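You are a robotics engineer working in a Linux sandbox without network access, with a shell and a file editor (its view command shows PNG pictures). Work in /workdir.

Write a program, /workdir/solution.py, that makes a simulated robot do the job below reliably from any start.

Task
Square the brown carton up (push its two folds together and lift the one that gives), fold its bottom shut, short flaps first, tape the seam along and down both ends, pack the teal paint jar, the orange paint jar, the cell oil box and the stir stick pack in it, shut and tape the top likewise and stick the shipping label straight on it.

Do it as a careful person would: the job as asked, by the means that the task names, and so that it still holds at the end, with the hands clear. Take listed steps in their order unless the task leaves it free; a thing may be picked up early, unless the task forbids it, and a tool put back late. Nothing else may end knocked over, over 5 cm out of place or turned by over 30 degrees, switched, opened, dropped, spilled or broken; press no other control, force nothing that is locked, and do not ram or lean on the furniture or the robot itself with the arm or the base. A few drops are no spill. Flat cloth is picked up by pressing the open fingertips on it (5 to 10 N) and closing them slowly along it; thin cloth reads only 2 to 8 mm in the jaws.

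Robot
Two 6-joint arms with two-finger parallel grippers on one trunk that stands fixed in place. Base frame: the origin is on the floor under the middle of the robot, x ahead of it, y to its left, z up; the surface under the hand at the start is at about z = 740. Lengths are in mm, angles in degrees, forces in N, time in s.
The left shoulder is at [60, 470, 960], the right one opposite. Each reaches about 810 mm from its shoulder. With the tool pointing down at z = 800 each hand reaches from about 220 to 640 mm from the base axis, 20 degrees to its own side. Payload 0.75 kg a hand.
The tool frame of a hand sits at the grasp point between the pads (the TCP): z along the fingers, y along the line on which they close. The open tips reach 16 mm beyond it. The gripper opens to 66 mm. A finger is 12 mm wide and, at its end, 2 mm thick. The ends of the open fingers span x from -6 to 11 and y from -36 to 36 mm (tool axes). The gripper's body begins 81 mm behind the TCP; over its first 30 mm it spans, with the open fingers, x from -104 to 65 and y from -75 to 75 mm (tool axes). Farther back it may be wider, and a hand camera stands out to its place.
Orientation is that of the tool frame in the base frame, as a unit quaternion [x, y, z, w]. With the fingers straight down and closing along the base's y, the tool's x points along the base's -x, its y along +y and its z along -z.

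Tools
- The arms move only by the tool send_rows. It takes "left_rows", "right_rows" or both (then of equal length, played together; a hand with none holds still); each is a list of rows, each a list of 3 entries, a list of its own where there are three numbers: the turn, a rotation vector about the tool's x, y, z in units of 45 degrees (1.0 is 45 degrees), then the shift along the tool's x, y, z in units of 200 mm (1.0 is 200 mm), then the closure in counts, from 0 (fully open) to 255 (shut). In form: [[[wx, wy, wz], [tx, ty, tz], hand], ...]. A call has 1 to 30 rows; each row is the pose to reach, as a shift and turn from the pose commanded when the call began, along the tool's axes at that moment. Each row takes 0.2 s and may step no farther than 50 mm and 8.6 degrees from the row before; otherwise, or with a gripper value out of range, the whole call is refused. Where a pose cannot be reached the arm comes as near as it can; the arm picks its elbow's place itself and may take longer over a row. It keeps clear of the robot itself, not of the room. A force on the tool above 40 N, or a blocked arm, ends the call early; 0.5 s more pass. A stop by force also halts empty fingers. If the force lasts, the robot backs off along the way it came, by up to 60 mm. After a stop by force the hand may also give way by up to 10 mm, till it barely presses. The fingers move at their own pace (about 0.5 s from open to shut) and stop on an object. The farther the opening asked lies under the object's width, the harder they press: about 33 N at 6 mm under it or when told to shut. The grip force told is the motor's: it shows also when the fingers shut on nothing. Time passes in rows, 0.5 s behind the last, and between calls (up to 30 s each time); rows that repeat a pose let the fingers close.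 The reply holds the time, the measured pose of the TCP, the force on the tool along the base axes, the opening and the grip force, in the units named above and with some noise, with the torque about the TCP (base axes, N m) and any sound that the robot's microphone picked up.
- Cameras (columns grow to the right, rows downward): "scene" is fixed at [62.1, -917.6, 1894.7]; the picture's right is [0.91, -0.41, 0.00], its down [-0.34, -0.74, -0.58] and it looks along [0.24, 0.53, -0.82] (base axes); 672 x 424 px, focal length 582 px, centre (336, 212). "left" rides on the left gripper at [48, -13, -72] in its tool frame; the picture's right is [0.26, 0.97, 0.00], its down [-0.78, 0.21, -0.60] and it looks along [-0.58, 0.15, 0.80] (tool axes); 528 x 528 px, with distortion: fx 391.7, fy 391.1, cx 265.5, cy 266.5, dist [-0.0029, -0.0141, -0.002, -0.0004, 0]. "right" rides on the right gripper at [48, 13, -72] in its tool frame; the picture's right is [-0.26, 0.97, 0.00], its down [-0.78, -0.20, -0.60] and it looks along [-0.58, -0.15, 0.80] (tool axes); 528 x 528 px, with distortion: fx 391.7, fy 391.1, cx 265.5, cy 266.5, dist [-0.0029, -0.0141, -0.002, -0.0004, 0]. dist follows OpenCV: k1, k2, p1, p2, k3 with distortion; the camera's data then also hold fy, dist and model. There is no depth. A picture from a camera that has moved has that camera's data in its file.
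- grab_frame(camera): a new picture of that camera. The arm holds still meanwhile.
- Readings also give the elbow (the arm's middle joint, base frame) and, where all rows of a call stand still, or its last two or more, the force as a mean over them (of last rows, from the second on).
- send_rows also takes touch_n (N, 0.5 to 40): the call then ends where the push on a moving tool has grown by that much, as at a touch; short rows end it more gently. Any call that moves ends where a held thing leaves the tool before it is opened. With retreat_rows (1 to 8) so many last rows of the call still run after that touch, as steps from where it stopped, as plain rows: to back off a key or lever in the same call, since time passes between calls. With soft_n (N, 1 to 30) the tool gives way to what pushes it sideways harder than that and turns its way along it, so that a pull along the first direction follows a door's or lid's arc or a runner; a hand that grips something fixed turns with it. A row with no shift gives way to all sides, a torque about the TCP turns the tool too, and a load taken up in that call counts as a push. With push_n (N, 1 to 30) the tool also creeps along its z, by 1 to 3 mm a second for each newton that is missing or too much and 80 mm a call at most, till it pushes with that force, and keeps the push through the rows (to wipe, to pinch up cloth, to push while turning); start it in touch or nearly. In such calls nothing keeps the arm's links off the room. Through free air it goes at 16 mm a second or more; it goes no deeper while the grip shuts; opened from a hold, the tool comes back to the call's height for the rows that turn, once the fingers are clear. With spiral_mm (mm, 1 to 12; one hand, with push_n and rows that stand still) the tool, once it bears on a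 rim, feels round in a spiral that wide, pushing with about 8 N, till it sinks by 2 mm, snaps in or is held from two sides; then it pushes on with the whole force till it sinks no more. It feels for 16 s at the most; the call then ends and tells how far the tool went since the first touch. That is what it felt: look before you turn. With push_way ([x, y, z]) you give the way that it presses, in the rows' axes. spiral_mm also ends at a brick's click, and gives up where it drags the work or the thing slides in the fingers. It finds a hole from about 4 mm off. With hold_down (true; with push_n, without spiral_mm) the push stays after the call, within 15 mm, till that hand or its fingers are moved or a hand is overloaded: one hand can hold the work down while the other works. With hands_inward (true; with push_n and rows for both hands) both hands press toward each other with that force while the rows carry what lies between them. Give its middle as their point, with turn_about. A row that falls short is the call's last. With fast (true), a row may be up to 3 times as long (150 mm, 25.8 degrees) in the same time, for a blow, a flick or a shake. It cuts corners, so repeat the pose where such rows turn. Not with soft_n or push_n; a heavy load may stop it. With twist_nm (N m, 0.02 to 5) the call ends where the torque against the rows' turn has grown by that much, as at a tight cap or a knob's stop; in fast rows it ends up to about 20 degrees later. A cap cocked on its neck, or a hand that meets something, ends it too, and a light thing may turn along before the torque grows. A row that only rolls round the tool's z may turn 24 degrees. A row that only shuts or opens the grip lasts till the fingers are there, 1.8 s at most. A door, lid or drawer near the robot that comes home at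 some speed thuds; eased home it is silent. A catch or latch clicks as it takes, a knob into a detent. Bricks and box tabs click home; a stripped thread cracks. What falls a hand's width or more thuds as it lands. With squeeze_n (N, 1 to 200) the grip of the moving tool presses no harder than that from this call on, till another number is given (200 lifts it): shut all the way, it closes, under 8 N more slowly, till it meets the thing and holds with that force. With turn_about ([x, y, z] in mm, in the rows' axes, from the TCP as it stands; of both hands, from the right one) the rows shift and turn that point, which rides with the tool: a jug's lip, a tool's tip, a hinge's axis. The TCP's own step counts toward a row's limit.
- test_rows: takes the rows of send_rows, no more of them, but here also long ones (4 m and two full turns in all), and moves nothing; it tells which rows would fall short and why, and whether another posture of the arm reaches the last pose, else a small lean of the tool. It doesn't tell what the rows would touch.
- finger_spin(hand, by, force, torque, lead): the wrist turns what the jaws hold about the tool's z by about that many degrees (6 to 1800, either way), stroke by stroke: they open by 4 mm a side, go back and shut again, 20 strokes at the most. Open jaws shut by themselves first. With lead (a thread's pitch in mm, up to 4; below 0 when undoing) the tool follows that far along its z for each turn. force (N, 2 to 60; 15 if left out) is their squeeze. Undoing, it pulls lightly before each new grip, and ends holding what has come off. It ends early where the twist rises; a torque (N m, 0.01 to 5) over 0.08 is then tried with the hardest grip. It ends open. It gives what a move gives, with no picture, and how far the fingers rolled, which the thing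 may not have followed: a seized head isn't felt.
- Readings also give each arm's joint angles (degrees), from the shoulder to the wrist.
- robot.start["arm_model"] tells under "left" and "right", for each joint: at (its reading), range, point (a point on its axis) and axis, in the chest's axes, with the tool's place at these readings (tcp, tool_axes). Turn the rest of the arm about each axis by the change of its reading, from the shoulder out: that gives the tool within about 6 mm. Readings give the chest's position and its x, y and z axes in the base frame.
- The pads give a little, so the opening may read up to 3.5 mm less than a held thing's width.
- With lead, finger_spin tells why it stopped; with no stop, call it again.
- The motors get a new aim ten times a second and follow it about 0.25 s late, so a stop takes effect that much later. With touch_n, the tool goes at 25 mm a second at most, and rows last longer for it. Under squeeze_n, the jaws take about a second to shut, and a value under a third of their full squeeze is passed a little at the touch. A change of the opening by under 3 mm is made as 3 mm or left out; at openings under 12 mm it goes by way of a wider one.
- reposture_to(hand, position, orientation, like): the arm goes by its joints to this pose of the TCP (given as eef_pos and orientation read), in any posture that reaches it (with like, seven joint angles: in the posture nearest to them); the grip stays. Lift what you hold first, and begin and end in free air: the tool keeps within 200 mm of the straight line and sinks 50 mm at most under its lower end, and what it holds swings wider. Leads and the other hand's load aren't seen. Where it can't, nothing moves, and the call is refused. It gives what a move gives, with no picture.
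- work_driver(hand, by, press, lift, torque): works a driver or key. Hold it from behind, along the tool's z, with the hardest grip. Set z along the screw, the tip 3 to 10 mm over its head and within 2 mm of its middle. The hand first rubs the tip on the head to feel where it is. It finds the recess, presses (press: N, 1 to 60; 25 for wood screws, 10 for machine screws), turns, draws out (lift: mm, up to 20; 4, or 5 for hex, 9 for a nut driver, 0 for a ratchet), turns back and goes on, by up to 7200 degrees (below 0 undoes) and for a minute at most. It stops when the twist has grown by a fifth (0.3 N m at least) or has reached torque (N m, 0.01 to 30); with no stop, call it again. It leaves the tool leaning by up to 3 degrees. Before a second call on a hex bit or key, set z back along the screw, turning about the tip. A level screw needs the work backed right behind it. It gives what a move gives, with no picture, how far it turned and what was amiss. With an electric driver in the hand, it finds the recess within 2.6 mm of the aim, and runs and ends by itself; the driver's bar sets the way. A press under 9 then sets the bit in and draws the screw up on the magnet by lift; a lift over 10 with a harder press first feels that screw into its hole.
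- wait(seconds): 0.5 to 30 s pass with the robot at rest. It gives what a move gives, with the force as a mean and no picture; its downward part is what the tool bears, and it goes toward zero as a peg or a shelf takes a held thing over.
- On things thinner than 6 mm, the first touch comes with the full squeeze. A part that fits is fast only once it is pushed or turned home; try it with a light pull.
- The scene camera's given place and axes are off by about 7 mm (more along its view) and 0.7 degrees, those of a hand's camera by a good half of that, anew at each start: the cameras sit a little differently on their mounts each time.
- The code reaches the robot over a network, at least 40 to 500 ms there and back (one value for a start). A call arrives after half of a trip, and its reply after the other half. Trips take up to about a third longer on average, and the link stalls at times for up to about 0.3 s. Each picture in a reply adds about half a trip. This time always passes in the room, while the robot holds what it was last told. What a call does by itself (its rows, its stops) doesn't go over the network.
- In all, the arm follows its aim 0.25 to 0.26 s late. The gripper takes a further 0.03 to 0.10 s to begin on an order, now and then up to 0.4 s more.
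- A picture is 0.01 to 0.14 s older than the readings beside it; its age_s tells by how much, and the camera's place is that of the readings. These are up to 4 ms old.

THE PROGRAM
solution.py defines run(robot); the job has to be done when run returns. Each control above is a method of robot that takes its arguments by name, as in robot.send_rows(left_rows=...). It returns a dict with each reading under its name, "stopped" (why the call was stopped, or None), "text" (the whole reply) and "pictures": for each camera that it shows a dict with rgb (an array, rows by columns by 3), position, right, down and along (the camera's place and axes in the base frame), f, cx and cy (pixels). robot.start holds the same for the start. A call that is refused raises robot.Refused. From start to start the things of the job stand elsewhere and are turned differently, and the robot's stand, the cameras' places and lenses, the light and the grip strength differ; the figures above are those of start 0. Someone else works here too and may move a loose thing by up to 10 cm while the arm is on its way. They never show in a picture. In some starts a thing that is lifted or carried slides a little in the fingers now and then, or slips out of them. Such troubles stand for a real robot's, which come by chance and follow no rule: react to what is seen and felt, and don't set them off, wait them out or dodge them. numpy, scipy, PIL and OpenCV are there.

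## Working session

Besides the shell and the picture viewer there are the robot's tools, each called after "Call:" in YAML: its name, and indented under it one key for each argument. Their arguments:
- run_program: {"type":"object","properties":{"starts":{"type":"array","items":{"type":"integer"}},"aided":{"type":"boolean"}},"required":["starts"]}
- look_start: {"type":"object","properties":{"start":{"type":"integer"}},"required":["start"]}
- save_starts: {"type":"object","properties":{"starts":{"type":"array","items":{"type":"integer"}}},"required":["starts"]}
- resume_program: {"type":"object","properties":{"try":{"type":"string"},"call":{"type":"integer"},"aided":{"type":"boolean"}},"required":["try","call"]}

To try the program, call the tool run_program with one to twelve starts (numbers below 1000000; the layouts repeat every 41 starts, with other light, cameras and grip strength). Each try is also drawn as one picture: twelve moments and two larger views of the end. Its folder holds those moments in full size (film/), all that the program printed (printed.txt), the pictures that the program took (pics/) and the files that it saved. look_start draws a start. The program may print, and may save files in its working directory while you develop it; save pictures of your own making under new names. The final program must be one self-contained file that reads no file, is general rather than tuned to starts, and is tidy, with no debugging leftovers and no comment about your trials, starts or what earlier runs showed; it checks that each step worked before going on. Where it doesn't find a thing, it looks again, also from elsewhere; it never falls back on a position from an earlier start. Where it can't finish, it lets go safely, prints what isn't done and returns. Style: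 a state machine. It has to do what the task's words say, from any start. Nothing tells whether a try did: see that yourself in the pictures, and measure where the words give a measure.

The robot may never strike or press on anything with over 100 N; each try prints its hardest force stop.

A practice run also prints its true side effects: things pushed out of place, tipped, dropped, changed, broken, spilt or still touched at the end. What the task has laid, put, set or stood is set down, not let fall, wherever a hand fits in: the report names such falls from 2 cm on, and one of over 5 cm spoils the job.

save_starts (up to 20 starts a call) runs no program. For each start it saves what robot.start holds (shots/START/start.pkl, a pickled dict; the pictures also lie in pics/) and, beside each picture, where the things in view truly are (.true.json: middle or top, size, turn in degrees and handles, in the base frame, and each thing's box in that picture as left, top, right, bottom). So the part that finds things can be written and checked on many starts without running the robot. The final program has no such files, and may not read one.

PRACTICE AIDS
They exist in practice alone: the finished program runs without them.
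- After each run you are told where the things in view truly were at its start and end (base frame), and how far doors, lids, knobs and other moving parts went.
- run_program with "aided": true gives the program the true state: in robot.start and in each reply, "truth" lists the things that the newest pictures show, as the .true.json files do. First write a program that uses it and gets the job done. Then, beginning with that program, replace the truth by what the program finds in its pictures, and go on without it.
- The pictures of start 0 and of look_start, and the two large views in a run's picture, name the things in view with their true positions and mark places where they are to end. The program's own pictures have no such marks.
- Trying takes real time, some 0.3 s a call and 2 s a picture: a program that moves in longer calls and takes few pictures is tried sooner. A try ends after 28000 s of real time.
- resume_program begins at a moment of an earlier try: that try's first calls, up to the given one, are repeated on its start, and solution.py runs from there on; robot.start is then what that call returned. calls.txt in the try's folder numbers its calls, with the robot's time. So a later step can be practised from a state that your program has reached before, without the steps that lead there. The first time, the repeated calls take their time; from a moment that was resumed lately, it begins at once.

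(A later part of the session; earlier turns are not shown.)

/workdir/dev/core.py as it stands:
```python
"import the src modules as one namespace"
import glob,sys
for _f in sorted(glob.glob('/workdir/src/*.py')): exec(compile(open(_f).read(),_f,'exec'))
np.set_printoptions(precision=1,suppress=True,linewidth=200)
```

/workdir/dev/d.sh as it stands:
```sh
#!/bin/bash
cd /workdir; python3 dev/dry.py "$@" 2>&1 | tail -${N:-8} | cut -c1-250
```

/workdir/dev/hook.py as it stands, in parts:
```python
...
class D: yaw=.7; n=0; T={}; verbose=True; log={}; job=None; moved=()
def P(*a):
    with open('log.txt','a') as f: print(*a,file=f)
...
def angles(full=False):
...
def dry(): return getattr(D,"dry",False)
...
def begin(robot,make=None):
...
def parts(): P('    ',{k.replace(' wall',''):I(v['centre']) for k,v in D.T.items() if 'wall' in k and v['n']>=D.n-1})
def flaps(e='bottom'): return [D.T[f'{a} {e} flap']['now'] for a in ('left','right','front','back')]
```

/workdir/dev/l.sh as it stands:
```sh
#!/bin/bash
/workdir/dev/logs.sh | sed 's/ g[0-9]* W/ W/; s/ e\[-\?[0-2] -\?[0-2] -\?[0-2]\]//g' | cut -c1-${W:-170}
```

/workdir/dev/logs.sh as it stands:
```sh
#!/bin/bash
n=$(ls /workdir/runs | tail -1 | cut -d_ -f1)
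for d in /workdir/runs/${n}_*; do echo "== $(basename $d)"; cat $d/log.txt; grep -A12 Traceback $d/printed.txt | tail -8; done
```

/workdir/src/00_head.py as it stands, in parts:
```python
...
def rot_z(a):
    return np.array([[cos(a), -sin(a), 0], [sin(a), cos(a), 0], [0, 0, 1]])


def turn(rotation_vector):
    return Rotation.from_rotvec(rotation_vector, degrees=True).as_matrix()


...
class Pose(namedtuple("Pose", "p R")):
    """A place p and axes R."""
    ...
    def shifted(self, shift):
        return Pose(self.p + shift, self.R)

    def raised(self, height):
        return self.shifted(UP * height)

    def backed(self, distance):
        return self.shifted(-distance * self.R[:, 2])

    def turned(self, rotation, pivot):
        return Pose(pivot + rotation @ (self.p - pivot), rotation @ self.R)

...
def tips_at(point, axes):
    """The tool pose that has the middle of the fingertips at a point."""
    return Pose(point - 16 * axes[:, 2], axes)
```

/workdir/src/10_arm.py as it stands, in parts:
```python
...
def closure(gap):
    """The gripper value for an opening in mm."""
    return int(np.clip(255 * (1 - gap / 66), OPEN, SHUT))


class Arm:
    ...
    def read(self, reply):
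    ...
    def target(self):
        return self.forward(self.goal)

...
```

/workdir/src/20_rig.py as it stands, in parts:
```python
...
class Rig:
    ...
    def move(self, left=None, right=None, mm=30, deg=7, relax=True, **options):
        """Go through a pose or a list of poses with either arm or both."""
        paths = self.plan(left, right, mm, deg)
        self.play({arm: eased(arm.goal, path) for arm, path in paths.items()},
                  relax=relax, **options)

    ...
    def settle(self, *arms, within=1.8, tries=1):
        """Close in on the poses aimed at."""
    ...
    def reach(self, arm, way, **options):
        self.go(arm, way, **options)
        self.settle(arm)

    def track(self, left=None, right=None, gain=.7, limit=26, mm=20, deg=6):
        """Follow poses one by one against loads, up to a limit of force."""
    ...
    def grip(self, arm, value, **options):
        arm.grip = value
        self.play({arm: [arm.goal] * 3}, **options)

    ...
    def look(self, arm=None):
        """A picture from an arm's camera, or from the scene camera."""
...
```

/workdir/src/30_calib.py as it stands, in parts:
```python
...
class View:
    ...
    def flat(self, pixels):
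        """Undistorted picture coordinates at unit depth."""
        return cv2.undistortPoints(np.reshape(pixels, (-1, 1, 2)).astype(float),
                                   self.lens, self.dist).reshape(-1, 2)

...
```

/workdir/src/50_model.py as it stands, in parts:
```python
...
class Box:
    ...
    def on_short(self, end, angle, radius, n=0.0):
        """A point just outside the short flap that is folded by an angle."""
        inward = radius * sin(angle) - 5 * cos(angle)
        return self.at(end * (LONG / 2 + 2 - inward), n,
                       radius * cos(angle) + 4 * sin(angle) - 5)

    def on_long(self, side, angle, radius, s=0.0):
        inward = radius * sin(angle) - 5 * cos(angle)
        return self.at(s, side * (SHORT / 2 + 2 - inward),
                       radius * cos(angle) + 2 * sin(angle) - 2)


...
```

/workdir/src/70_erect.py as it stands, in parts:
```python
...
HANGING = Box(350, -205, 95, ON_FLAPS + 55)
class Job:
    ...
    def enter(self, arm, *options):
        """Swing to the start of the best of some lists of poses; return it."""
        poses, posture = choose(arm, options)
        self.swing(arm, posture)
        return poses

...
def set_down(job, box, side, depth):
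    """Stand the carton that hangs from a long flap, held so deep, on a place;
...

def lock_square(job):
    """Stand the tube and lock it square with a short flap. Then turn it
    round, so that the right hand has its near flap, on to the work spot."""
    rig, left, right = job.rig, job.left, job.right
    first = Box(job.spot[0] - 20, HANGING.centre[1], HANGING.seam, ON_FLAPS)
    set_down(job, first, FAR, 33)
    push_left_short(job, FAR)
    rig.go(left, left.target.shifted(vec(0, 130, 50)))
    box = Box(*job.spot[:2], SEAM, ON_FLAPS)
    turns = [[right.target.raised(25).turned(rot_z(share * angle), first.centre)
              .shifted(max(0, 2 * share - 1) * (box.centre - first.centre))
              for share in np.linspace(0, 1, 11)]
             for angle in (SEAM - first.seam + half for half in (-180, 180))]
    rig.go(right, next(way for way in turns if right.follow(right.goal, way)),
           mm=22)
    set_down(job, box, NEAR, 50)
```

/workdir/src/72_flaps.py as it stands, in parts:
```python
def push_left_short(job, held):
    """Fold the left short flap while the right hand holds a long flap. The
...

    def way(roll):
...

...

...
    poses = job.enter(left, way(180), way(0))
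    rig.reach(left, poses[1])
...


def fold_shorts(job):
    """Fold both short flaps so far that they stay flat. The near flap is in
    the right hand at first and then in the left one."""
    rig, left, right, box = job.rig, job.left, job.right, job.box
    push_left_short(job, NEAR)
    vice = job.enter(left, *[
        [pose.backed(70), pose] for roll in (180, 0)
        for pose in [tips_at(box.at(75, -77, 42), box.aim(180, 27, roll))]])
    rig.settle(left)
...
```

```bash
cd /workdir; dev/l.sh
```

```text
== 067_start7
resumed from /workdir/runs/063_start7/states.bin 103 dist 0.6
#105 r [426 -200 965] F[4 2 5] W77 B:0,0,0,-3
#106 r [426 -200 965] F[0 0 0] W77 B:0,0,0,-4
#107 r [427 -199 944] F[2 1 4] W77 B:0,0,0,-4
#108 r [426 -199 944] F[2 1 4] W76 B:0,0,0,-1
#109 l [374 -32 998] e[-1 3 -1] F[-5 7 0] W76 B:0,0,0,-1
#110 l [378 -68 970] F[-6 8 1] W76 B:0,0,0,-1
#111 l [380 -81 974] F[-8 10 0] W76 B:1,0,0,-1
#112 l [387 -92 972] e[6 4 -2] F[-7 11 1] W78 B:7,0,0,-1
#113 l [385 -108 972] e[3 1 0] F[-7 12 0] W89 B:13,0,0,-1
#114 l [385 -120 968] F[-6 12 2] W90 B:23,0,0,-1
#115 l [386 -129 965] e[4 2 8] F[-7 15 4] W90 B:31,0,0,-2
#116 l [383 -138 953] e[2 -1 8] F[-6 12 6] W89 B:46,0,0,-3
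#117 l [379 -142 938] e[0 -3 5] F[-7 13 6] W89 B:64,0,0,-2
#118 l [383 -142 938] e[5 -3 15] F[-7 18 12] W89 B:62,0,0,-1
#119 l [373 -72 995] F[8 -11 0] W89 B:31,0,0,-1
#120 l [373 60 1045] F[8 -7 0] W89 B:31,0,0,-1
#121 r [333 -189 966] e[1 -3 -3] F[-6 -6 -2] W88 B:31,0,0,-8
#122 r [331 -188 949] F[1 1 5] W86 B:31,0,0,-2
#123 r [330 -188 946] F[-2 -1 0] W85 B:31,0,0,-4
#124 r [331 -187 944] F[2 0 4] W85 B:31,0,0,-4
#125 r [331 -186 944] F[2 1 4] W85 B:31,0,0,-2
     {'left': '[467 -174 867]', 'back': '[332 -186 867]', 'right': '[281 -70 867]'}
-- 126 W85 B:31,0,0,-2 T:0,0,1,0 in[380 -124 911 151]
FAILED 126 AssertionError() [('exp.py', 4)]
```

```bash
cd /workdir
python3 - <<'E'
s=open('src/72_flaps.py').read()
i=s.index('    def pushing(angle, roll):'); j=s.index('def fold_shorts')
s=s[:i]+'''    def way(roll):
        def stroke(angles, radius, n):
            return [tips_at(box.on_short(LEFT, angle, radius, n),
                            box.aim(180, 32 + angle / 11, roll))
                    for angle in angles]

        return (stroke([-55], 85, 40 * held)
                + stroke((-20, -4, 10, 23, 36, 49, 60), 58, 40 * held)
                + stroke([5], 58, 40 * held)
                + stroke((5, 35, 55, 75, 93, 110, 70), 43, 0)
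                + [stroke([70], 43, 0)[0].backed(80)])

    left.grip = closure(36)
    poses = job.enter(left, way(180), way(0))
    rig.reach(left, poses[1])
    rig.track(left=poses[2:8], limit=22)
    rig.go(left, poses[8:10], mm=20)
    rig.track(left=poses[10:-2], limit=22)
    rig.go(left, poses[-2:], mm=20)


'''+s[j:]
open('src/72_flaps.py','w').write(s)
E
dev/d.sh 063_start7 103
```

```text
dry end 180
```

Call:
resume_program:
  try: "063_start7"
  call: 103
  aided: true

```text
start 7: the program ran to its end; ended at 346 s after 81 calls; force stops 0; side effects: none; picture: runs/068_start7/film.png
truly, at the start (base frame, mm): brown carton middle [393.0, -88.0, 742.0], turned -87.0 degrees; teal paint jar middle [440.0, 258.0, 769.0], turned -91.0 degrees; brown carton inside top [349.0, -90.0, 818.0], turned -87.0 degrees; orange paint jar middle [438.0, 158.0, 769.0], turned -91.0 degrees; cell oil box middle [341.0, 275.0, 766.0], turned -91.0 degrees; stir stick pack middle [339.0, 172.0, 761.0], turned -91.0 degrees; shipping label middle [576.0, 122.0, 815.0], turned -91.0 degrees; order board middle [384.0, 209.0, 744.0], turned -91.0 degrees; brown carton left bottom flap middle [307.0, -62.0, 748.0], turned to 0.0 degrees (shut 90.0, open 0.0); brown carton front bottom flap middle [305.0, -92.0, 742.0], turned to 0.0 degrees (shut 90.0, open 0.0); brown carton left wall middle [392.0, -58.0, 748.0], turned to 2.0 degrees (shut 90.0, open 0.0); brown carton back bottom flap middle [312.0, -242.0, 751.0], turned to 0.0 degrees (shut 90.0, open 0.0); brown carton back wall middle [401.0, -238.0, 751.0], turned to 178.0 degrees (shut 90.0, open 0.0); brown carton left top flap middle [477.0, -53.0, 748.0], turned to 0.0 degrees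 (shut 90.0, open 0.0); brown carton front top flap middle [482.0, -83.0, 742.0], turned to 0.0 degrees (shut 90.0, open 0.0); brown carton right bottom flap middle [318.0, -272.0, 744.0], turned to -0.0 degrees (shut 90.0, open 0.0)
truly, at the end (base frame, mm): brown carton middle [403.0, -53.0, 866.0], turned 150.0 degrees; teal paint jar middle [440.0, 258.0, 769.0], turned -91.0 degrees; brown carton inside top [365.0, -119.0, 911.0], turned 150.0 degrees; orange paint jar middle [438.0, 158.0, 769.0], turned -91.0 degrees; cell oil box middle [341.0, 275.0, 766.0], turned -91.0 degrees; stir stick pack middle [339.0, 172.0, 761.0], turned -91.0 degrees; shipping label middle [576.0, 122.0, 815.0], turned -91.0 degrees; brown carton front bottom flap middle [404.0, -52.0, 955.0], turned to -1.4 degrees (shut 90.0, open 0.0); brown carton left bottom flap middle [427.0, -157.0, 923.0], turned to 74.6 degrees (shut 90.0, open 0.0); brown carton back bottom flap middle [330.0, -192.0, 955.0], turned to -4.9 degrees (shut 90.0, open 0.0); brown carton right bottom flap middle [309.0, -85.0, 915.0], turned to 86.7 degrees (shut 90.0, open 0.0); brown carton right wall middle [275.0, -67.0, 866.0], turned to 92.3 degrees (shut 90.0, open 0.0); brown carton left wall middle [460.0, -174.0, 866.0], turned to 92.3 degrees (shut 90.0, open 0.0); brown carton back wall middle [332.0, -189.0, 866.0], turned to 87.7 degrees (shut 90.0, open 0.0); brown carton right top flap middle [275.0, -67.0, 782.0], turned to -0.0 degrees (shut 90.0, open 0.0); brown carton left top flap middle [460.0, -174.0, 782.0], turned to 0.0 degrees (shut 90.0, open 0.0)
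truly, parts that move: brown carton left bottom flap turns from 90 (shut) to 0 (open) degrees: 0 at the start, 0 to 129.8 on the way, 74.6 at the end; brown carton front bottom flap turns from 90 (shut) to 0 (open) degrees: 0 at the start, -1.5 to 0.4 on the way, -1.4 at the end; brown carton left wall turns from 90 (shut) to 0 (open) degrees: 2 at the start, 2 to 92.8 on the way, 92.3 at the end; brown carton back bottom flap turns from 90 (shut) to 0 (open) degrees: 0 at the start, -8.2 to 0 on the way, -4.9 at the end; brown carton back wall turns from 90 (shut) to 0 (open) degrees: 178 at the start, 87.2 to 178 on the way, 87.7 at the end; brown carton left top flap turns from 90 (shut) to 0 (open) degrees: 0 at the start, 0 to 0 on the way, 0 at the end; brown carton front top flap turns from 90 (shut) to 0 (open) degrees: 0 at the start, 0 to 2.1 on the way, 0.3 at the end; brown carton right bottom flap turns from 90 (shut) to 0 (open) degrees: -0 at the start, -0 to 154.1 on the way, 86.7 at the end
```

```bash
cd /workdir; dev/l.sh | tail -n +12
```

```text
#114 l [387 -110 969] e[5 3 0] F[-7 14 0] W91 B:17,0,0,-1
#115 l [388 -122 966] e[5 3 3] F[-8 15 1] W90 B:27,0,0,-1
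#116 l [388 -133 961] e[4 2 6] F[-7 16 3] W90 B:36,0,0,-2
#117 l [384 -145 950] e[0 -3 4] F[-7 14 5] W90 B:52,0,0,-3
#118 l [343 -97 957] F[8 -10 -2] W90 B:23,0,0,-1
#119 l [344 -118 953] F[-7 11 -1] W90 B:24,0,0,-1
#120 l [346 -129 947] e[3 2 5] F[-6 12 3] W90 B:38,0,0,-1
#121 l [347 -138 937] e[3 0 8] F[-6 10 5] W91 B:57,0,0,-1
#122 l [346 -143 919] e[2 -2 4] F[-3 7 5] W91 B:83,0,0,-1
#123 l [337 -145 905] e[-7 -5 2] F[-4 8 5] W91 B:104,0,0,-1
#124 l [338 -74 980] F[8 -11 -1] W91 B:53,0,0,-1
#125 l [338 55 1031] F[8 -8 0] W91 B:53,0,0,-1
#126 r [330 -189 967] F[-6 -6 -4] W88 B:53,0,0,-8
#127 r [331 -187 949] F[1 0 5] W87 B:53,0,0,-2
#128 r [331 -187 949] F[0 1 1] W87 B:53,0,0,-4
#129 r [331 -187 944] F[1 2 4] W87 B:53,0,0,-4
#130 r [332 -187 943] F[1 1 5] W87 B:53,0,0,-2
     {'left': '[466 -173 867]', 'back': '[332 -186 867]', 'right': '[280 -69 867]'}
-- 131 W87 B:53,0,0,-2 T:0,0,1,1 in[377 -122 911 151]
#132 l [298 -64 1200] F[1 0 -3] W87 B:53,0,0,-1
#133 l [196 -63 960] F[2 -2 3] W87 B:53,0,0,-1
#134 l [235 -87 967] F[0 10 0] W87 B:53,0,0,-1
#135 l [236 -89 967] F[0 11 0] W87 B:53,0,0,-1
#136 l [252 -97 971] e[3 -1 0] F[0 11 -1] W87 B:53,0,0,-1
#137 l [258 -106 972] e[-4 -2 1] F[-2 11 0] W87 B:53,4,0,-1
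#138 l [266 -112 970] e[-7 -2 1] F[-3 14 0] W87 B:53,11,0,-1
#139 l [278 -119 964] e[-6 -3 0] F[-5 13 1] W86 B:53,24,0,-1
#140 l [287 -126 959] e[-5 -5 4] F[-5 16 2] W86 B:53,33,0,-2
#141 l [295 -129 953] e[-4 -4 7] F[-6 11 4] W87 B:53,43,0,-2
#142 l [277 -65 957] F[2 -12 -2] W87 B:53,19,0,-2
#143 l [296 -74 953] e[1 3 2] F[-1 10 0] W87 B:53,19,0,-1
#144 l [300 -84 944] e[-6 -2 2] F[-3 12 1] W86 B:53,31,0,-1
#145 l [309 -91 935] e[-3 -4 6] F[-5 11 6] W85 B:53,51,-1,-1
#146 l [312 -93 931] e[-3 -5 15] F[-7 14 13] W86 B:53,61,-1,-2
#147 l [323 -87 902] e[9 1 -1] F[-2 -4 11] W87 B:53,113,-1,-2
#148 l [258 -53 981] F[1 -12 -2] W87 B:53,57,-1,-1
#149 l [214 -116 993] F[1 11 0] W87 B:53,57,-1,-1
#150 l [212 -120 995] e[-1 -2 3] F[0 1 2] W87 B:53,57,-1,-1
#151 l [266 -147 963] F[-1 13 0] W87 B:53,57,-1,-1
#152 l [263 -149 963] e[-3 0 2] F[-1 13 1] W87 B:53,57,-1,0
#153 r [332 -187 942] F[1 1 2] W87 B:53,57,-1,0
#154 r [331 -188 1028] F[0 -1 -4] W87 B:53,57,-1,0
#155 r [497 -177 1029] F[-5 -4 -2] W87 B:53,57,-1,0
#156 r [493 -175 973] F[13 7 2] W87 B:53,57,-1,0
#157 r [493 -176 969] F[-2 -1 2] W87 B:53,57,-1,0
#158 r [474 -164 968] F[11 7 1] W87 B:53,57,-1,0
#159 r [456 -154 966] F[11 8 2] W87 B:53,57,-1,0
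#160 r [441 -145 957] F[10 9 1] W86 B:53,57,-1,0
#161 r [434 -142 944] e[3 -3 0] F[11 8 1] W86 B:61,57,-1,0
#162 r [426 -137 931] e[2 -2 4] F[2 -1 5] W87 B:76,57,-1,0
#163 r [425 -136 921] F[-1 0 4] W87 B:85,57,-1,0
#164 r [426 -136 907] e[-1 1 4] F[0 0 5] W87 B:99,57,-1,0
#165 r [428 -137 889] F[2 1 6] W87 B:116,57,-1,0
#166 r [427 -137 874] F[1 1 5] W87 B:127,57,-1,0
#167 r [430 -138 871] e[-7 5 -3] F[-10 -5 0] W86 B:129,57,-1,0
#168 r [438 -140 874] e[-8 7 0] F[-11 -4 1] W86 B:128,57,-1,0
#169 r [444 -142 874] e[-8 9 1] F[-11 -2 2] W86 B:129,57,-1,0
#170 r [450 -145 874] e[-7 9 0] F[-14 -1 3] W86 B:129,57,-1,0
#171 r [326 -80 974] F[7 8 0] W87 B:92,57,-1,-1
#172 r [328 -80 923] e[0 -1 4] F[2 0 6] W87 B:91,81,-1,-1
#173 r [327 -80 907] e[0 -1 4] F[0 1 8] W87 B:75,106,-1,-1
#174 r [328 -79 893] e[0 0 5] F[1 0 11] W87 B:74,125,-1,-1
#175 r [328 -82 871] e[2 -4 -4] F[2 0 4] W88 B:74,141,-1,-1
#176 r [321 -78 869] e[4 -5 -5] F[6 5 -1] W92 B:74,142,-1,-1
#177 r [310 -73 872] e[2 -5 -2] F[3 0 -4] W92 B:74,145,-1,-1
#178 r [304 -67 873] e[2 -3 -1] F[3 -2 -3] W92 B:74,152,-1,-1
#179 r [303 -64 875] e[5 -2 1] F[6 -1 -3] W92 B:74,154,-1,-1
#180 r [332 -83 962] F[-1 1 -5] W92 B:74,100,-1,-1
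#181 r [413 -130 1043] e[-3 1 -1] F[-9 -7 -6] W92 B:74,100,-1,-1
#182 l [266 -149 964] e[-1 1 3] F[0 7 1] W92 B:74,86,-1,-4
#183 l [218 -118 1039] e[2 3 -1] F[0 -1 -5] W92 B:74,86,-1,-4
     {'left': '[462 -168 866]', 'back': '[334 -185 866]', 'right': '[276 -64 866]'}
-- 184 W92 B:74,86,-1,-4 T:0,0,0,1 in[366 -115 911 151]
```

```bash
cd /workdir
python3 - <<'E'
s=open('src/70_erect.py').read()
i=s.index('def lock_square')
s=s[:i]+'''def carry(job, box):
    """Move the carton, by the near flap in the right hand, to another place."""
    start, old = job.right.target.raised(22), job.box
    job.rig.go(job.right, [
        start.turned(rot_z(share * (box.seam - old.seam)), old.centre)
        .shifted(share * (box.centre - old.centre))
        for share in np.linspace(0, 1, 5)], mm=20, deg=6)
    set_down(job, box, NEAR, 50)


'''
open('src/70_erect.py','w').write(s)
s=open('src/72_flaps.py').read()
i=s.index('def fold_shorts')
s=s[:i]+'''def fold_shorts(job, held):
    """Fold both short flaps so far that they stay flat. A long flap is in the
    right hand at first; the left hand takes the near one over."""
    rig, left, right, box = job.rig, job.left, job.right, job.box
    push_left_short(job, held)
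    vice = job.enter(left, *[
        [pose.backed(70), pose] for roll in (180, 0)
        for pose in [tips_at(box.at(75, -77, 42), box.aim(180, 27, roll))]])
    rig.settle(left)
    rig.go(left, vice[1], mm=14)
    rig.grip(left, SHUT)
    rig.grip(right, closure(30))
    rig.go(right, Pose(right.target.p + 72 * UP - 8 * held * box.across,
                       turn(8 * box.along) @ right.target.R))
    right.grip = SHUT
    axes = box.aim(-90, 80)

    def inside(end, inset, h, n=14):
        return tips_at(box.at(end * (LONG / 2 - inset), n, h), axes)

    def stroke(angles, n):
        return [tips_at(box.on_short(RIGHT, angle, 58, n), axes)
                for angle in angles]

    job.enter(right, [inside(RIGHT, -35, 100, -50), inside(RIGHT, -30, 50, -50),
                      inside(LEFT, 12, -45)])
    rig.reach(right, inside(RIGHT, -28, 52, -50))
    rig.track([left.target], stroke((-5, 15, 33, 50, 60), -50))
    rig.go(right, stroke([5], -50) + stroke([5], 14), mm=20)
    rig.track([left.target], stroke((35, 55, 75), 14))
    for end in (RIGHT, LEFT):
        rig.go(right, inside(end, 48, 0), mm=15)
        rig.track([left.target], [inside(end, *place) for place in (
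            (48, -16), (48, -31), (46, -44), (36, -45), (26, -45), (18, -45),
            (14, -45), (14, -45))], limit=22)
        rig.go(right, [inside(end, 46, -25), inside(end, 55, 45)]
               + [inside(LEFT, 48, 55)] * (end == RIGHT), mm=20)
        rig.move(left.target)
    rig.go(right, inside(RIGHT, 80, 100))


def take_near_flap(job):
    rig, right, box = job.rig, job.right, job.box
    right.grip = closure(40)
    pinch = job.enter(right, *[
        [tips_at(box.at(0, -77, FLAP + up), box.aim(-90, 90, roll))
         for up in (20, -50)] for roll in (90, -90)])
    rig.settle(right)
    rig.go(right, pinch[1], mm=15)
    rig.grip(right, SHUT)


def leave_vice(job):
    rig, left = job.rig, job.left
    rig.grip(left, closure(30))
    rig.go(left, [left.target.backed(55), left.target.backed(75).raised(50)])


def fold_longs(job):
    """Fold both long flaps, one with each hand."""
    rig, left, right, box = job.rig, job.left, job.right, job.box

    def stroke(side, axes):
        poses = [tips_at(box.on_long(side, angle, radius, 10), axes)
                 for angle, radius in ((-28, 54), (-8, 53), (8, 51), (24, 48),
                                       (40, 45), (56, 44), (72, 44), (86, 44),
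                                       (98, 44), (104, 44))]
        return ([poses[0].shifted(12 * side * box.across + 65 * UP)] + poses
                + [poses[4].raised(15), poses[4].raised(70)])

    left.grip = right.grip = SHUT
    near = job.enter(right, *[stroke(NEAR, box.aim(az, 50, roll))
                              for az in (-60, -90) for roll in (0, 180)])
    far = job.enter(left, *[stroke(FAR, box.aim(az, dip, roll))
                            for az, dip in ((150, 45), (150, 35), (160, 30))
                            for roll in (0, 180)])
    rig.move(far[1], near[1], mm=20)
    rig.settle(left, right)
    rig.track(far[2:-2], near[2:-2], limit=24)
    rig.move(far[-2:], near[-2:], mm=15)


'''
open('src/72_flaps.py','w').write(s)
E
cat > dev/exp.py <<'E'
from hook import *
def run(robot):
    j=begin(robot); rig=j.rig; L,R=rig.arms; rig.look(); D.verbose=False
    set_down(j,Box(j.spot[0]-20,HANGING.centre[1],HANGING.seam,ON_FLAPS),FAR,33); D.verbose=True
    fold_shorts(j,FAR); rig.look(); parts(); P('--',D.n,angles(1)); assert dry() or min(flaps()[:2])>70
    take_near_flap(j); leave_vice(j); carry(j,Box(*j.spot[:2],SEAM,ON_FLAPS)); rig.grip(R,closure(30)); rig.go(R,R.target.raised(75)); rig.look(); parts(); P('--',D.n,angles(1))
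    fold_longs(j); rig.look(); parts(); P('--',D.n,angles(1))
E
dev/d.sh 063_start7 103
```

```text
dry end 191
```

```bash
cd /workdir && ls && wc -l src/*.py dev/*.py && cat dev/exp.py && cat src/72_flaps.py
```

```text
dev
pics
runs
shots
solution.py
src
start0
  125 src/00_head.py
  172 src/10_arm.py
  159 src/20_rig.py
   64 src/25_route.py
  232 src/30_calib.py
   38 src/50_model.py
  161 src/70_erect.py
  108 src/72_flaps.py
   85 dev/ba.py
   28 dev/calrun.py
   36 dev/caltest.py
   28 dev/cam.py
    4 dev/core.py
   37 dev/dry.py
    7 dev/exp.py
   23 dev/fitk.py
   22 dev/fr.py
   30 dev/genposes.py
  111 dev/hook.py
   10 dev/id.py
   64 dev/kin.py
   24 dev/layouts.py
  268 dev/lib.py
   10 dev/m2.py
   18 dev/mont.py
   10 dev/pm.py
   50 dev/reg.py
    9 dev/rep.py
   21 dev/s1.py
   12 dev/seq.py
   14 dev/tab.py
 1980 total
from hook import *
def run(robot):
    j=begin(robot); rig=j.rig; L,R=rig.arms; rig.look(); D.verbose=False
    set_down(j,Box(j.spot[0]-20,HANGING.centre[1],HANGING.seam,ON_FLAPS),FAR,33); D.verbose=True
    fold_shorts(j,FAR); rig.look(); parts(); P('--',D.n,angles(1)); assert dry() or min(flaps()[:2])>70
    take_near_flap(j); leave_vice(j); carry(j,Box(*j.spot[:2],SEAM,ON_FLAPS)); rig.grip(R,closure(30)); rig.go(R,R.target.raised(75)); rig.look(); parts(); P('--',D.n,angles(1))
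    fold_longs(j); rig.look(); parts(); P('--',D.n,angles(1))
def push_left_short(job, held):
    """Fold the left short flap while the right hand holds a long flap. The
    open jaws, close to the side that is held, keep the tube square."""
    rig, left, box = job.rig, job.left, job.box

    def way(roll):
        def stroke(angles, radius, n):
            return [tips_at(box.on_short(LEFT, angle, radius, n),
                            box.aim(180, 32 + angle / 11, roll))
                    for angle in angles]

        return (stroke([-55], 85, 40 * held)
                + stroke((-20, -4, 10, 23, 36, 49, 60), 58, 40 * held)
                + stroke([5], 58, 40 * held)
                + stroke((5, 35, 55, 75, 93, 110, 70), 43, 0)
                + [stroke([70], 43, 0)[0].backed(80)])

    left.grip = closure(36)
    poses = job.enter(left, way(180), way(0))
    rig.reach(left, poses[1])
    rig.track(left=poses[2:8], limit=22)
    rig.go(left, poses[8:10], mm=20)
    rig.track(left=poses[10:-2], limit=22)
    rig.go(left, poses[-2:], mm=20)


def fold_shorts(job, held):
    """Fold both short flaps so far that they stay flat. A long flap is in the
    right hand at first; the left hand takes the near one over."""
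    rig, left, right, box = job.rig, job.left, job.right, job.box
    push_left_short(job, held)
    vice = job.enter(left, *[
        [pose.backed(70), pose] for roll in (180, 0)
        for pose in [tips_at(box.at(75, -77, 42), box.aim(180, 27, roll))]])
    rig.settle(left)
    rig.go(left, vice[1], mm=14)
    rig.grip(left, SHUT)
    rig.grip(right, closure(30))
    rig.go(right, Pose(right.target.p + 72 * UP - 8 * held * box.across,
                       turn(8 * box.along) @ right.target.R))
    right.grip = SHUT
    axes = box.aim(-90, 80)

    def inside(end, inset, h, n=14):
        return tips_at(box.at(end * (LONG / 2 - inset), n, h), axes)

    def stroke(angles, n):
        return [tips_at(box.on_short(RIGHT, angle, 58, n), axes)
                for angle in angles]

    job.enter(right, [inside(RIGHT, -35, 100, -50), inside(RIGHT, -30, 50, -50),
                      inside(LEFT, 12, -45)])
    rig.reach(right, inside(RIGHT, -28, 52, -50))
    rig.track([left.target], stroke((-5, 15, 33, 50, 60), -50))
    rig.go(right, stroke([5], -50) + stroke([5], 14), mm=20)
    rig.track([left.target], stroke((35, 55, 75), 14))
    for end in (RIGHT, LEFT):
        rig.go(right, inside(end, 48, 0), mm=15)
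        rig.track([left.target], [inside(end, *place) for place in (
            (48, -16), (48, -31), (46, -44), (36, -45), (26, -45), (18, -45),
            (14, -45), (14, -45))], limit=22)
        rig.go(right, [inside(end, 46, -25), inside(end, 55, 45)]
               + [inside(LEFT, 48, 55)] * (end == RIGHT), mm=20)
        rig.move(left.target)
    rig.go(right, inside(RIGHT, 80, 100))


def take_near_flap(job):
    rig, right, box = job.rig, job.right, job.box
    right.grip = closure(40)
    pinch = job.enter(right, *[
        [tips_at(box.at(0, -77, FLAP + up), box.aim(-90, 90, roll))
         for up in (20, -50)] for roll in (90, -90)])
    rig.settle(right)
    rig.go(right, pinch[1], mm=15)
    rig.grip(right, SHUT)


def leave_vice(job):
    rig, left = job.rig, job.left
    rig.grip(left, closure(30))
    rig.go(left, [left.target.backed(55), left.target.backed(75).raised(50)])


def fold_longs(job):
    """Fold both long flaps, one with each hand."""
    rig, left, right, box = job.rig, job.left, job.right, job.box

    def stroke(side, axes):
        poses = [tips_at(box.on_long(side, angle, radius, 10), axes)
                 for angle, radius in ((-28, 54), (-8, 53), (8, 51), (24, 48),
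                                       (40, 45), (56, 44), (72, 44), (86, 44),
                                       (98, 44), (104, 44))]
        return ([poses[0].shifted(12 * side * box.across + 65 * UP)] + poses
                + [poses[4].raised(15), poses[4].raised(70)])

    left.grip = right.grip = SHUT
    near = job.enter(right, *[stroke(NEAR, box.aim(az, 50, roll))
                              for az in (-60, -90) for roll in (0, 180)])
    far = job.enter(left, *[stroke(FAR, box.aim(az, dip, roll))
                            for az, dip in ((150, 45), (150, 35), (160, 30))
                            for roll in (0, 180)])
    rig.move(far[1], near[1], mm=20)
    rig.settle(left, right)
    rig.track(far[2:-2], near[2:-2], limit=24)
    rig.move(far[-2:], near[-2:], mm=15)
```

```bash
cd /workdir && cat src/00_head.py src/10_arm.py src/20_rig.py
```

```text
"""Erect, fill, tape and label a carton with two soft arms.

Lengths are in mm, angles in degrees, forces in N, all in the base frame.
"""
from collections import namedtuple

import cv2
import numpy as np
from scipy import sparse
from scipy.spatial.transform import Rotation

TABLE = 740.0


class Trouble(Exception):
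    """A step did not work out."""


def require(ok, otherwise):
    if not ok:
        raise Trouble(otherwise)


# ---------------------------------------------------------------- geometry

def vec(*values):
    return np.array(values, float)


UP = vec(0, 0, 1)
norm = np.linalg.norm


def unit(v):
    return np.asarray(v, float) / norm(v)


def sin(angle):
    return np.sin(np.radians(angle))


def cos(angle):
    return np.cos(np.radians(angle))


def wrap(angle, period=360):
    return (angle + period / 2) % period - period / 2


def heading(angle):
    return vec(cos(angle), sin(angle), 0)


def azimuth(v):
    return np.degrees(np.arctan2(v[1], v[0]))


def rot_x(a):
    return np.array([[1, 0, 0], [0, cos(a), -sin(a)], [0, sin(a), cos(a)]])


def rot_y(a):
    return np.array([[cos(a), 0, sin(a)], [0, 1, 0], [-sin(a), 0, cos(a)]])


def rot_z(a):
    return np.array([[cos(a), -sin(a), 0], [sin(a), cos(a), 0], [0, 0, 1]])


def turn(rotation_vector):
    return Rotation.from_rotvec(rotation_vector, degrees=True).as_matrix()


def rotvec(matrix):
    return Rotation.from_matrix(matrix).as_rotvec(degrees=True)


def aim(az, dip, roll=0):
    """Tool axes for fingers that point toward az and dip below the level.

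    At roll 0 the jaws close level and the camera hangs below the fingers.
    """
    return rot_z(az) @ rot_y(dip - 90) @ np.diag([-1., 1, -1]) @ rot_z(roll)


class Pose(namedtuple("Pose", "p R")):
    """A place p and axes R."""

    def at(self, local):
        return self.p + np.asarray(local, float) @ self.R.T

    def local(self, point):
        return (point - self.p) @ self.R

    def shifted(self, shift):
        return Pose(self.p + shift, self.R)

    def raised(self, height):
        return self.shifted(UP * height)

    def backed(self, distance):
        return self.shifted(-distance * self.R[:, 2])

    def turned(self, rotation, pivot):
        return Pose(pivot + rotation @ (self.p - pivot), rotation @ self.R)

    def then(self, other):
        return Pose(self.at(other.p), self.R @ other.R)

    def inverse(self):
        return Pose(-self.p @ self.R, self.R.T)

    def apart(self, other):
        return norm(other.p - self.p), norm(rotvec(self.R.T @ other.R))

    def toward(self, other, share):
        return Pose(self.p + share * (other.p - self.p),
                    self.R @ turn(share * rotvec(self.R.T @ other.R)))


def tips_at(point, axes):
    """The tool pose that has the middle of the fingertips at a point."""
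    return Pose(point - 16 * axes[:, 2], axes)


# ---------------------------------------------------------------- the arms

OPEN, SHUT = 0, 255
JOINT_LOW = vec(-172, -100, 5, -172, -102, -172)
JOINT_HIGH = vec(172, 68, 175, 172, 123, 172)
COMPLIANCE = vec(.8, .127, .155, .88, .38, 2.9)     # degrees per N m of load
OWN_SAG = vec(0, .18, .08, .6, .4, .2)              # per N m of own weight
FRICTION = vec(.08, .33, .36, .17, .18, .2)         # degrees of dead band
GEAR_FRICTION = vec(0, .06, .02, 0, 0, 0)           # more per N m
UPPER_ARM, FOREARM, HAND, CRANK = 305.94, 300.0, 199.9, 11.31
TOOL_AXES = aim(0, 0)


def closure(gap):
    """The gripper value for an opening in mm."""
    return int(np.clip(255 * (1 - gap / 66), OPEN, SHUT))


class Arm:
    """One arm. Its joint angles and poses are true ones: read plus offset."""

    def __init__(self, name):
        self.name = name
        self.side = 1 if name == "right" else -1
        self.shoulder = vec(60, -470 * self.side, 960)
        self.offset = np.zeros(6)
        self.mount_error = np.zeros(6)
        self.bias = np.zeros(6)         # lead learnt from the last errors
        self.push = np.zeros(3)         # force that the hand is to exert
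        self.lean = np.zeros(6)         # the way each joint last turned
        self.load = (0.0, np.zeros(3))  # weight held, and where in the tool
        self.held = []                  # its outline, as points in the tool
        self.grip = OPEN
        self.sent = None                # the command that rows start from
        self.goal = None                # joint angles aimed at

    def read(self, reply):
        name = self.name
        raw = np.delete(reply[name + "_joint angles"], 2)
        self.told = Pose(vec(*reply[name + "_eef_pos"]), Rotation.from_quat(
            reply[name + "_orientation"]).as_matrix())
        self.q = self.nearby(raw, self.told) + self.offset
        self.pose = self.forward(self.q)
        self.force = vec(*reply[name + "_ft_force"])
        self.gap = reply[name + "_finger_gap"]

    def nearby(self, q, pose):
        """Joint angles next to q that put the tool at the pose."""
        here, jacobian = self.forward(q), self.jacobian(q)
        miss = np.r_[np.degrees(pose.p - here.p) / 1000,
                     rotvec(pose.R @ here.R.T)]
        return q + np.linalg.solve(
            jacobian.T @ jacobian + 1e-3 * np.eye(6), jacobian.T @ miss)

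    def links(self, q):
        """The joints' axes, a point on each, and the tool's pose."""
        waist = rot_z(self.side * q[0])
        elbow = self.shoulder + waist @ rot_y(q[1]) @ vec(60, 0, 300)
        forearm = waist @ rot_y(q[1] + q[2] - 90)
        wrist = elbow + FOREARM * forearm[:, 0]
        rolled = forearm @ rot_x(self.side * q[3])
        hand = rolled @ rot_y(q[4]) @ rot_x(self.side * q[5])
        axes = np.array([self.side * UP, waist[:, 1], waist[:, 1],
                         self.side * forearm[:, 0], rolled[:, 1],
                         self.side * hand[:, 0]])
        points = np.array([self.shoulder] * 2 + [elbow] + [wrist] * 3)
        return axes, points, Pose(wrist + HAND * hand[:, 0], hand @ TOOL_AXES)

    def forward(self, q):
        return self.links(q)[2]

    def jacobian(self, q, point=None):
        """Shift (m) of a point on the tool and its turn, per joint radian."""
        axes, points, tool = self.links(q)
        lever = ((tool.p if point is None else point) - points) / 1000
        return np.c_[np.cross(axes, lever), axes].T

    def postures(self, pose):
        """The joint angles, with the wrist either way, that reach a pose."""
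        wrist = pose.p - HAND * pose.R[:, 2] - self.shoulder
        c = (wrist @ wrist - UPPER_ARM ** 2 - FOREARM ** 2) / (
            2 * UPPER_ARM * FOREARM)
        if abs(c) > 1:
            return []
        bend = np.degrees(np.arccos(c))
        rise = (azimuth([norm(wrist[:2]), wrist[2]])
                + azimuth([UPPER_ARM + FOREARM * c, FOREARM * sin(bend)]))
        m = (rot_z(azimuth(wrist)) @ rot_y(bend - rise)).T @ pose.R \
            @ TOOL_AXES.T
        pitch = np.degrees(np.arccos(np.clip(m[0, 0], -1, 1)))
        found = [vec(self.side * azimuth(wrist), 90 - CRANK - rise,
                     bend + CRANK,
                     self.side * azimuth([-s * m[2, 0], s * m[1, 0]]),
                     s * pitch,
                     self.side * azimuth([s * m[0, 2], s * m[0, 1]]))
                 for s in (1, -1)]
        return [q for q in found if self.margin(q) >= 0]

    def margin(self, q):
        """How far the nearest joint is from its limit."""
        raw = q - self.offset
        return min((raw - JOINT_LOW).min(), (JOINT_HIGH - raw).min())

    def follow(self, q, poses):
        """Joint angles along the poses, going on from q; None if it jumps."""
        path = []
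        for pose in poses:
            options = self.postures(pose)
            if not options:
                return None
            best = min(options, key=lambda x: np.abs(x - q).sum())
            if np.abs(best - q).max() > (50 if abs(q[4]) > 8 else 100):
                return None
            path.append(best)
            q = best
        return path

    def command(self, q):
        """The pose to ask for so that the arm rests at q and pushes so."""
        axes, points, tool = self.links(q)
        elbow, wrist = points[2:4]

        def torque(weight, centre):
            return np.cross(centre - points, -weight * UP / 1000).dot(
                axes.T).diagonal()

        upper = torque(7.8, (self.shoulder + 3 * elbow) / 4)
        lower = torque(7.2, .4 * elbow + .6 * wrist)
        own = (upper * (np.arange(6) < 2) + lower * (np.arange(6) < 3)
               + torque(7, tool.at((-8, 0, -113))))
        held = torque(self.load[0], tool.at(self.load[1]))
        friction = FRICTION + GEAR_FRICTION * np.abs(own + held)
        return self.forward(
            q - self.offset + self.bias + friction * self.lean - OWN_SAG * own
            + COMPLIANCE * (self.push @ self.jacobian(q)[:3] - held))

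    def give_up(self):
        """Aim at where the arm is, with no lead."""
        self.bias, self.lean = np.zeros((2, 6))
        self.goal, self.push = self.q, np.zeros(3)
        self.sent = self.command(self.q)

    @property
    def target(self):
        return self.forward(self.goal)

    @property
    def tips(self):
        return self.pose.at((0, 0, 16))


def spread(waypoints, mm, deg):
    """Poses in small steps along lists of waypoints that are run together."""
    rows = []
    for i in range(max(map(len, waypoints)) - 1):
        legs = [(w[min(i, len(w) - 1)], w[min(i + 1, len(w) - 1)])
                for w in waypoints]
        length = max(np.max(np.divide(a.apart(b), (mm, deg))) for a, b in legs)
        steps = max(1, int(np.ceil(length - 1e-6)))
        rows += [[a.toward(b, k / steps) for a, b in legs]
                 for k in range(1, steps + 1)]
    return [list(path) for path in zip(*rows)]


def eased(start, path):
    """The joint path with shorter steps at both of its ends."""
    before = path[-2] if len(path) > 1 else start
    first = [start + .4 * (path[0] - start)] if len(path) > 1 else []
    last = [before + share * (path[-1] - before) for share in (.55, .85, 1)]
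    return first + path[:-1] + last


# ---------------------------------------------------------------- moving

class Stopped(Trouble):
    """A move was ended early."""


class Rig:
    """Both arms, driven to true poses."""

    def __init__(self, robot):
        self.robot = robot
        self.left, self.right = self.arms = Arm("left"), Arm("right")
        self.scene_error = np.zeros(6)
        self.heard = []
        self.take(robot.start)
        for arm in self.arms:
            arm.sent, arm.goal = arm.told, arm.q
            arm.mount = arm.told.inverse().then(
                camera_pose(robot.start["pictures"][arm.name]))

    def take(self, reply):
        self.reply = reply
        self.heard.append(str(reply.get("heard") or ""))
        for arm in self.arms:
            arm.read(reply)
        return reply

    def wait(self, seconds=0.5):
        self.take(self.robot.wait(seconds=seconds))

    def anchor(self, arm):
        """Command the present pose absolutely, so that rows start from it."""
        arm.give_up()
        self.take(self.robot.reposture_to(
            hand=arm.name, position=arm.sent.p.tolist(),
            orientation=Rotation.from_matrix(arm.sent.R).as_quat().tolist(),
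            like=np.insert(arm.goal - arm.offset, 2, 0).tolist()))

    def play(self, paths, push=None, relax=False, **options):
        """Run joint paths of equal length, {arm: [angles]}, together.

        push, {arm: force}, is built up on the way; relax lets former pushes
        and the learnt lead die away.
        """
        commands = []
        for arm, path in paths.items():
            poses, bias, before = [arm.sent], arm.bias, arm.push
            after = (push or {}).get(arm, before * (not relax))
            for k, q in enumerate(path, 1):
                share = k / len(path)
                arm.lean = np.clip(arm.lean + (q - arm.goal) / .1, -1, 1)
                arm.bias = bias * (1 - share * relax)
                arm.push = before + share * (after - before)
                arm.goal = q
                poses.append(arm.command(q))
            commands.append(poses)
        commands = spread(commands, 48, 8.3)
        for first in range(0, len(commands[0]), 30):
            rows = {}
            for arm, poses in zip(paths, commands):
                poses = poses[first:first + 30]
                steps = [arm.sent.inverse().then(pose) for pose in poses]
                rows[arm.name + "_rows"] = [
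                    [(rotvec(s.R) / 45).tolist(), (s.p / 200).tolist(),
                     arm.grip] for s in steps]
                arm.sent = poses[-1]
            reply = self.take(self.robot.send_rows(**rows, **options))
            if reply["stopped"] or "out of reach" in reply["text"]:
                for arm in paths:
                    self.anchor(arm)
                raise Stopped(reply["stopped"] or "a pose was out of reach")

    def plan(self, left, right, mm, deg):
        """Joint paths along straight lines through the waypoints."""
        ways = {arm: [arm.target] + ([way] if isinstance(way, Pose) else way)
                for arm, way in zip(self.arms, (left, right)) if way}
        paths = {}
        for arm, poses in zip(ways, spread(list(ways.values()), mm, deg)):
            start = arm.follow(arm.q, [arm.target])
            arm.goal = start[0] if start else arm.goal
            paths[arm] = arm.follow(arm.goal, poses)
            if paths[arm] is None:
                raise Trouble(f"the {arm.name} arm cannot follow its path")
        return paths

    def move(self, left=None, right=None, mm=30, deg=7, relax=True, **options):
        """Go through a pose or a list of poses with either arm or both."""
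        paths = self.plan(left, right, mm, deg)
        self.play({arm: eased(arm.goal, path) for arm, path in paths.items()},
                  relax=relax, **options)

    def go(self, arm, way, **options):
        self.move(**{arm.name: way}, **options)

    def learn(self, arm, gain):
        """Add a share of the joints' errors to the lead."""
        error = arm.goal - arm.q
        if np.abs(error[[3, 5]]).max() > 12:
            wrong = arm.pose.inverse().then(arm.target)
            error = arm.nearby(arm.q, arm.pose.then(wrong)) - arm.q
        overshot = error * arm.lean < -.12
        arm.lean = np.where(np.abs(error) > .12, np.sign(error), arm.lean)
        arm.bias = arm.bias + gain * error * np.where(overshot, .5, 1)

    def settle(self, *arms, within=1.8, tries=1):
        """Close in on the poses aimed at."""
        for _ in range(tries):
            off = [arm for arm in arms
                   if norm(arm.tips - arm.target.at((0, 0, 16))) > within]
            if not off:
                return
            for arm in off:
                self.learn(arm, .9)
            self.play({arm: [arm.goal] * 2 for arm in off})

    def reach(self, arm, way, **options):
        self.go(arm, way, **options)
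        self.settle(arm)

    def track(self, left=None, right=None, gain=.7, limit=26, mm=20, deg=6):
        """Follow poses one by one against loads, up to a limit of force."""
        ways = {arm: way for arm, way in zip(self.arms, (left, right)) if way}
        for i in range(max(map(len, ways.values()))):
            step = {arm.name: way[min(i, len(way) - 1)]
                    for arm, way in ways.items()}
            self.play(self.plan(step.get("left"), step.get("right"), mm, deg))
            if any(norm(arm.force) > limit for arm in ways):
                return False
            for arm in ways:
                self.learn(arm, gain)
        return True

    def grip(self, arm, value, **options):
        arm.grip = value
        self.play({arm: [arm.goal] * 3}, **options)

    def swing(self, left=None, right=None):
        """Go to postures by the joints."""
        goals = {arm: q for arm, q in zip(self.arms, (left, right))
                 if q is not None}
        steps = 1 + int(max(np.abs((q - arm.goal) / (4, 4, 4, 6, 6, 7)).max()
                            for arm, q in goals.items()))
        self.play({arm: eased(arm.goal, [
            arm.goal + (q - arm.goal) * k / steps for k in range(1, steps + 1)])
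            for arm, q in goals.items()}, relax=True)
        for arm, q in goals.items():
            if arm.pose.apart(arm.target)[0] > 20:
                self.anchor(arm)
                self.play({arm: eased(arm.goal, [q])})

    def look(self, arm=None):
        """A picture from an arm's camera, or from the scene camera."""
        name = arm.name if arm else "scene"
        view = View(self.robot.grab_frame(camera=name)["pictures"][name], arm)
        view.correct(self.scene_error if arm is None
                     else np.r_[arm.offset, arm.mount_error])
        return view
```

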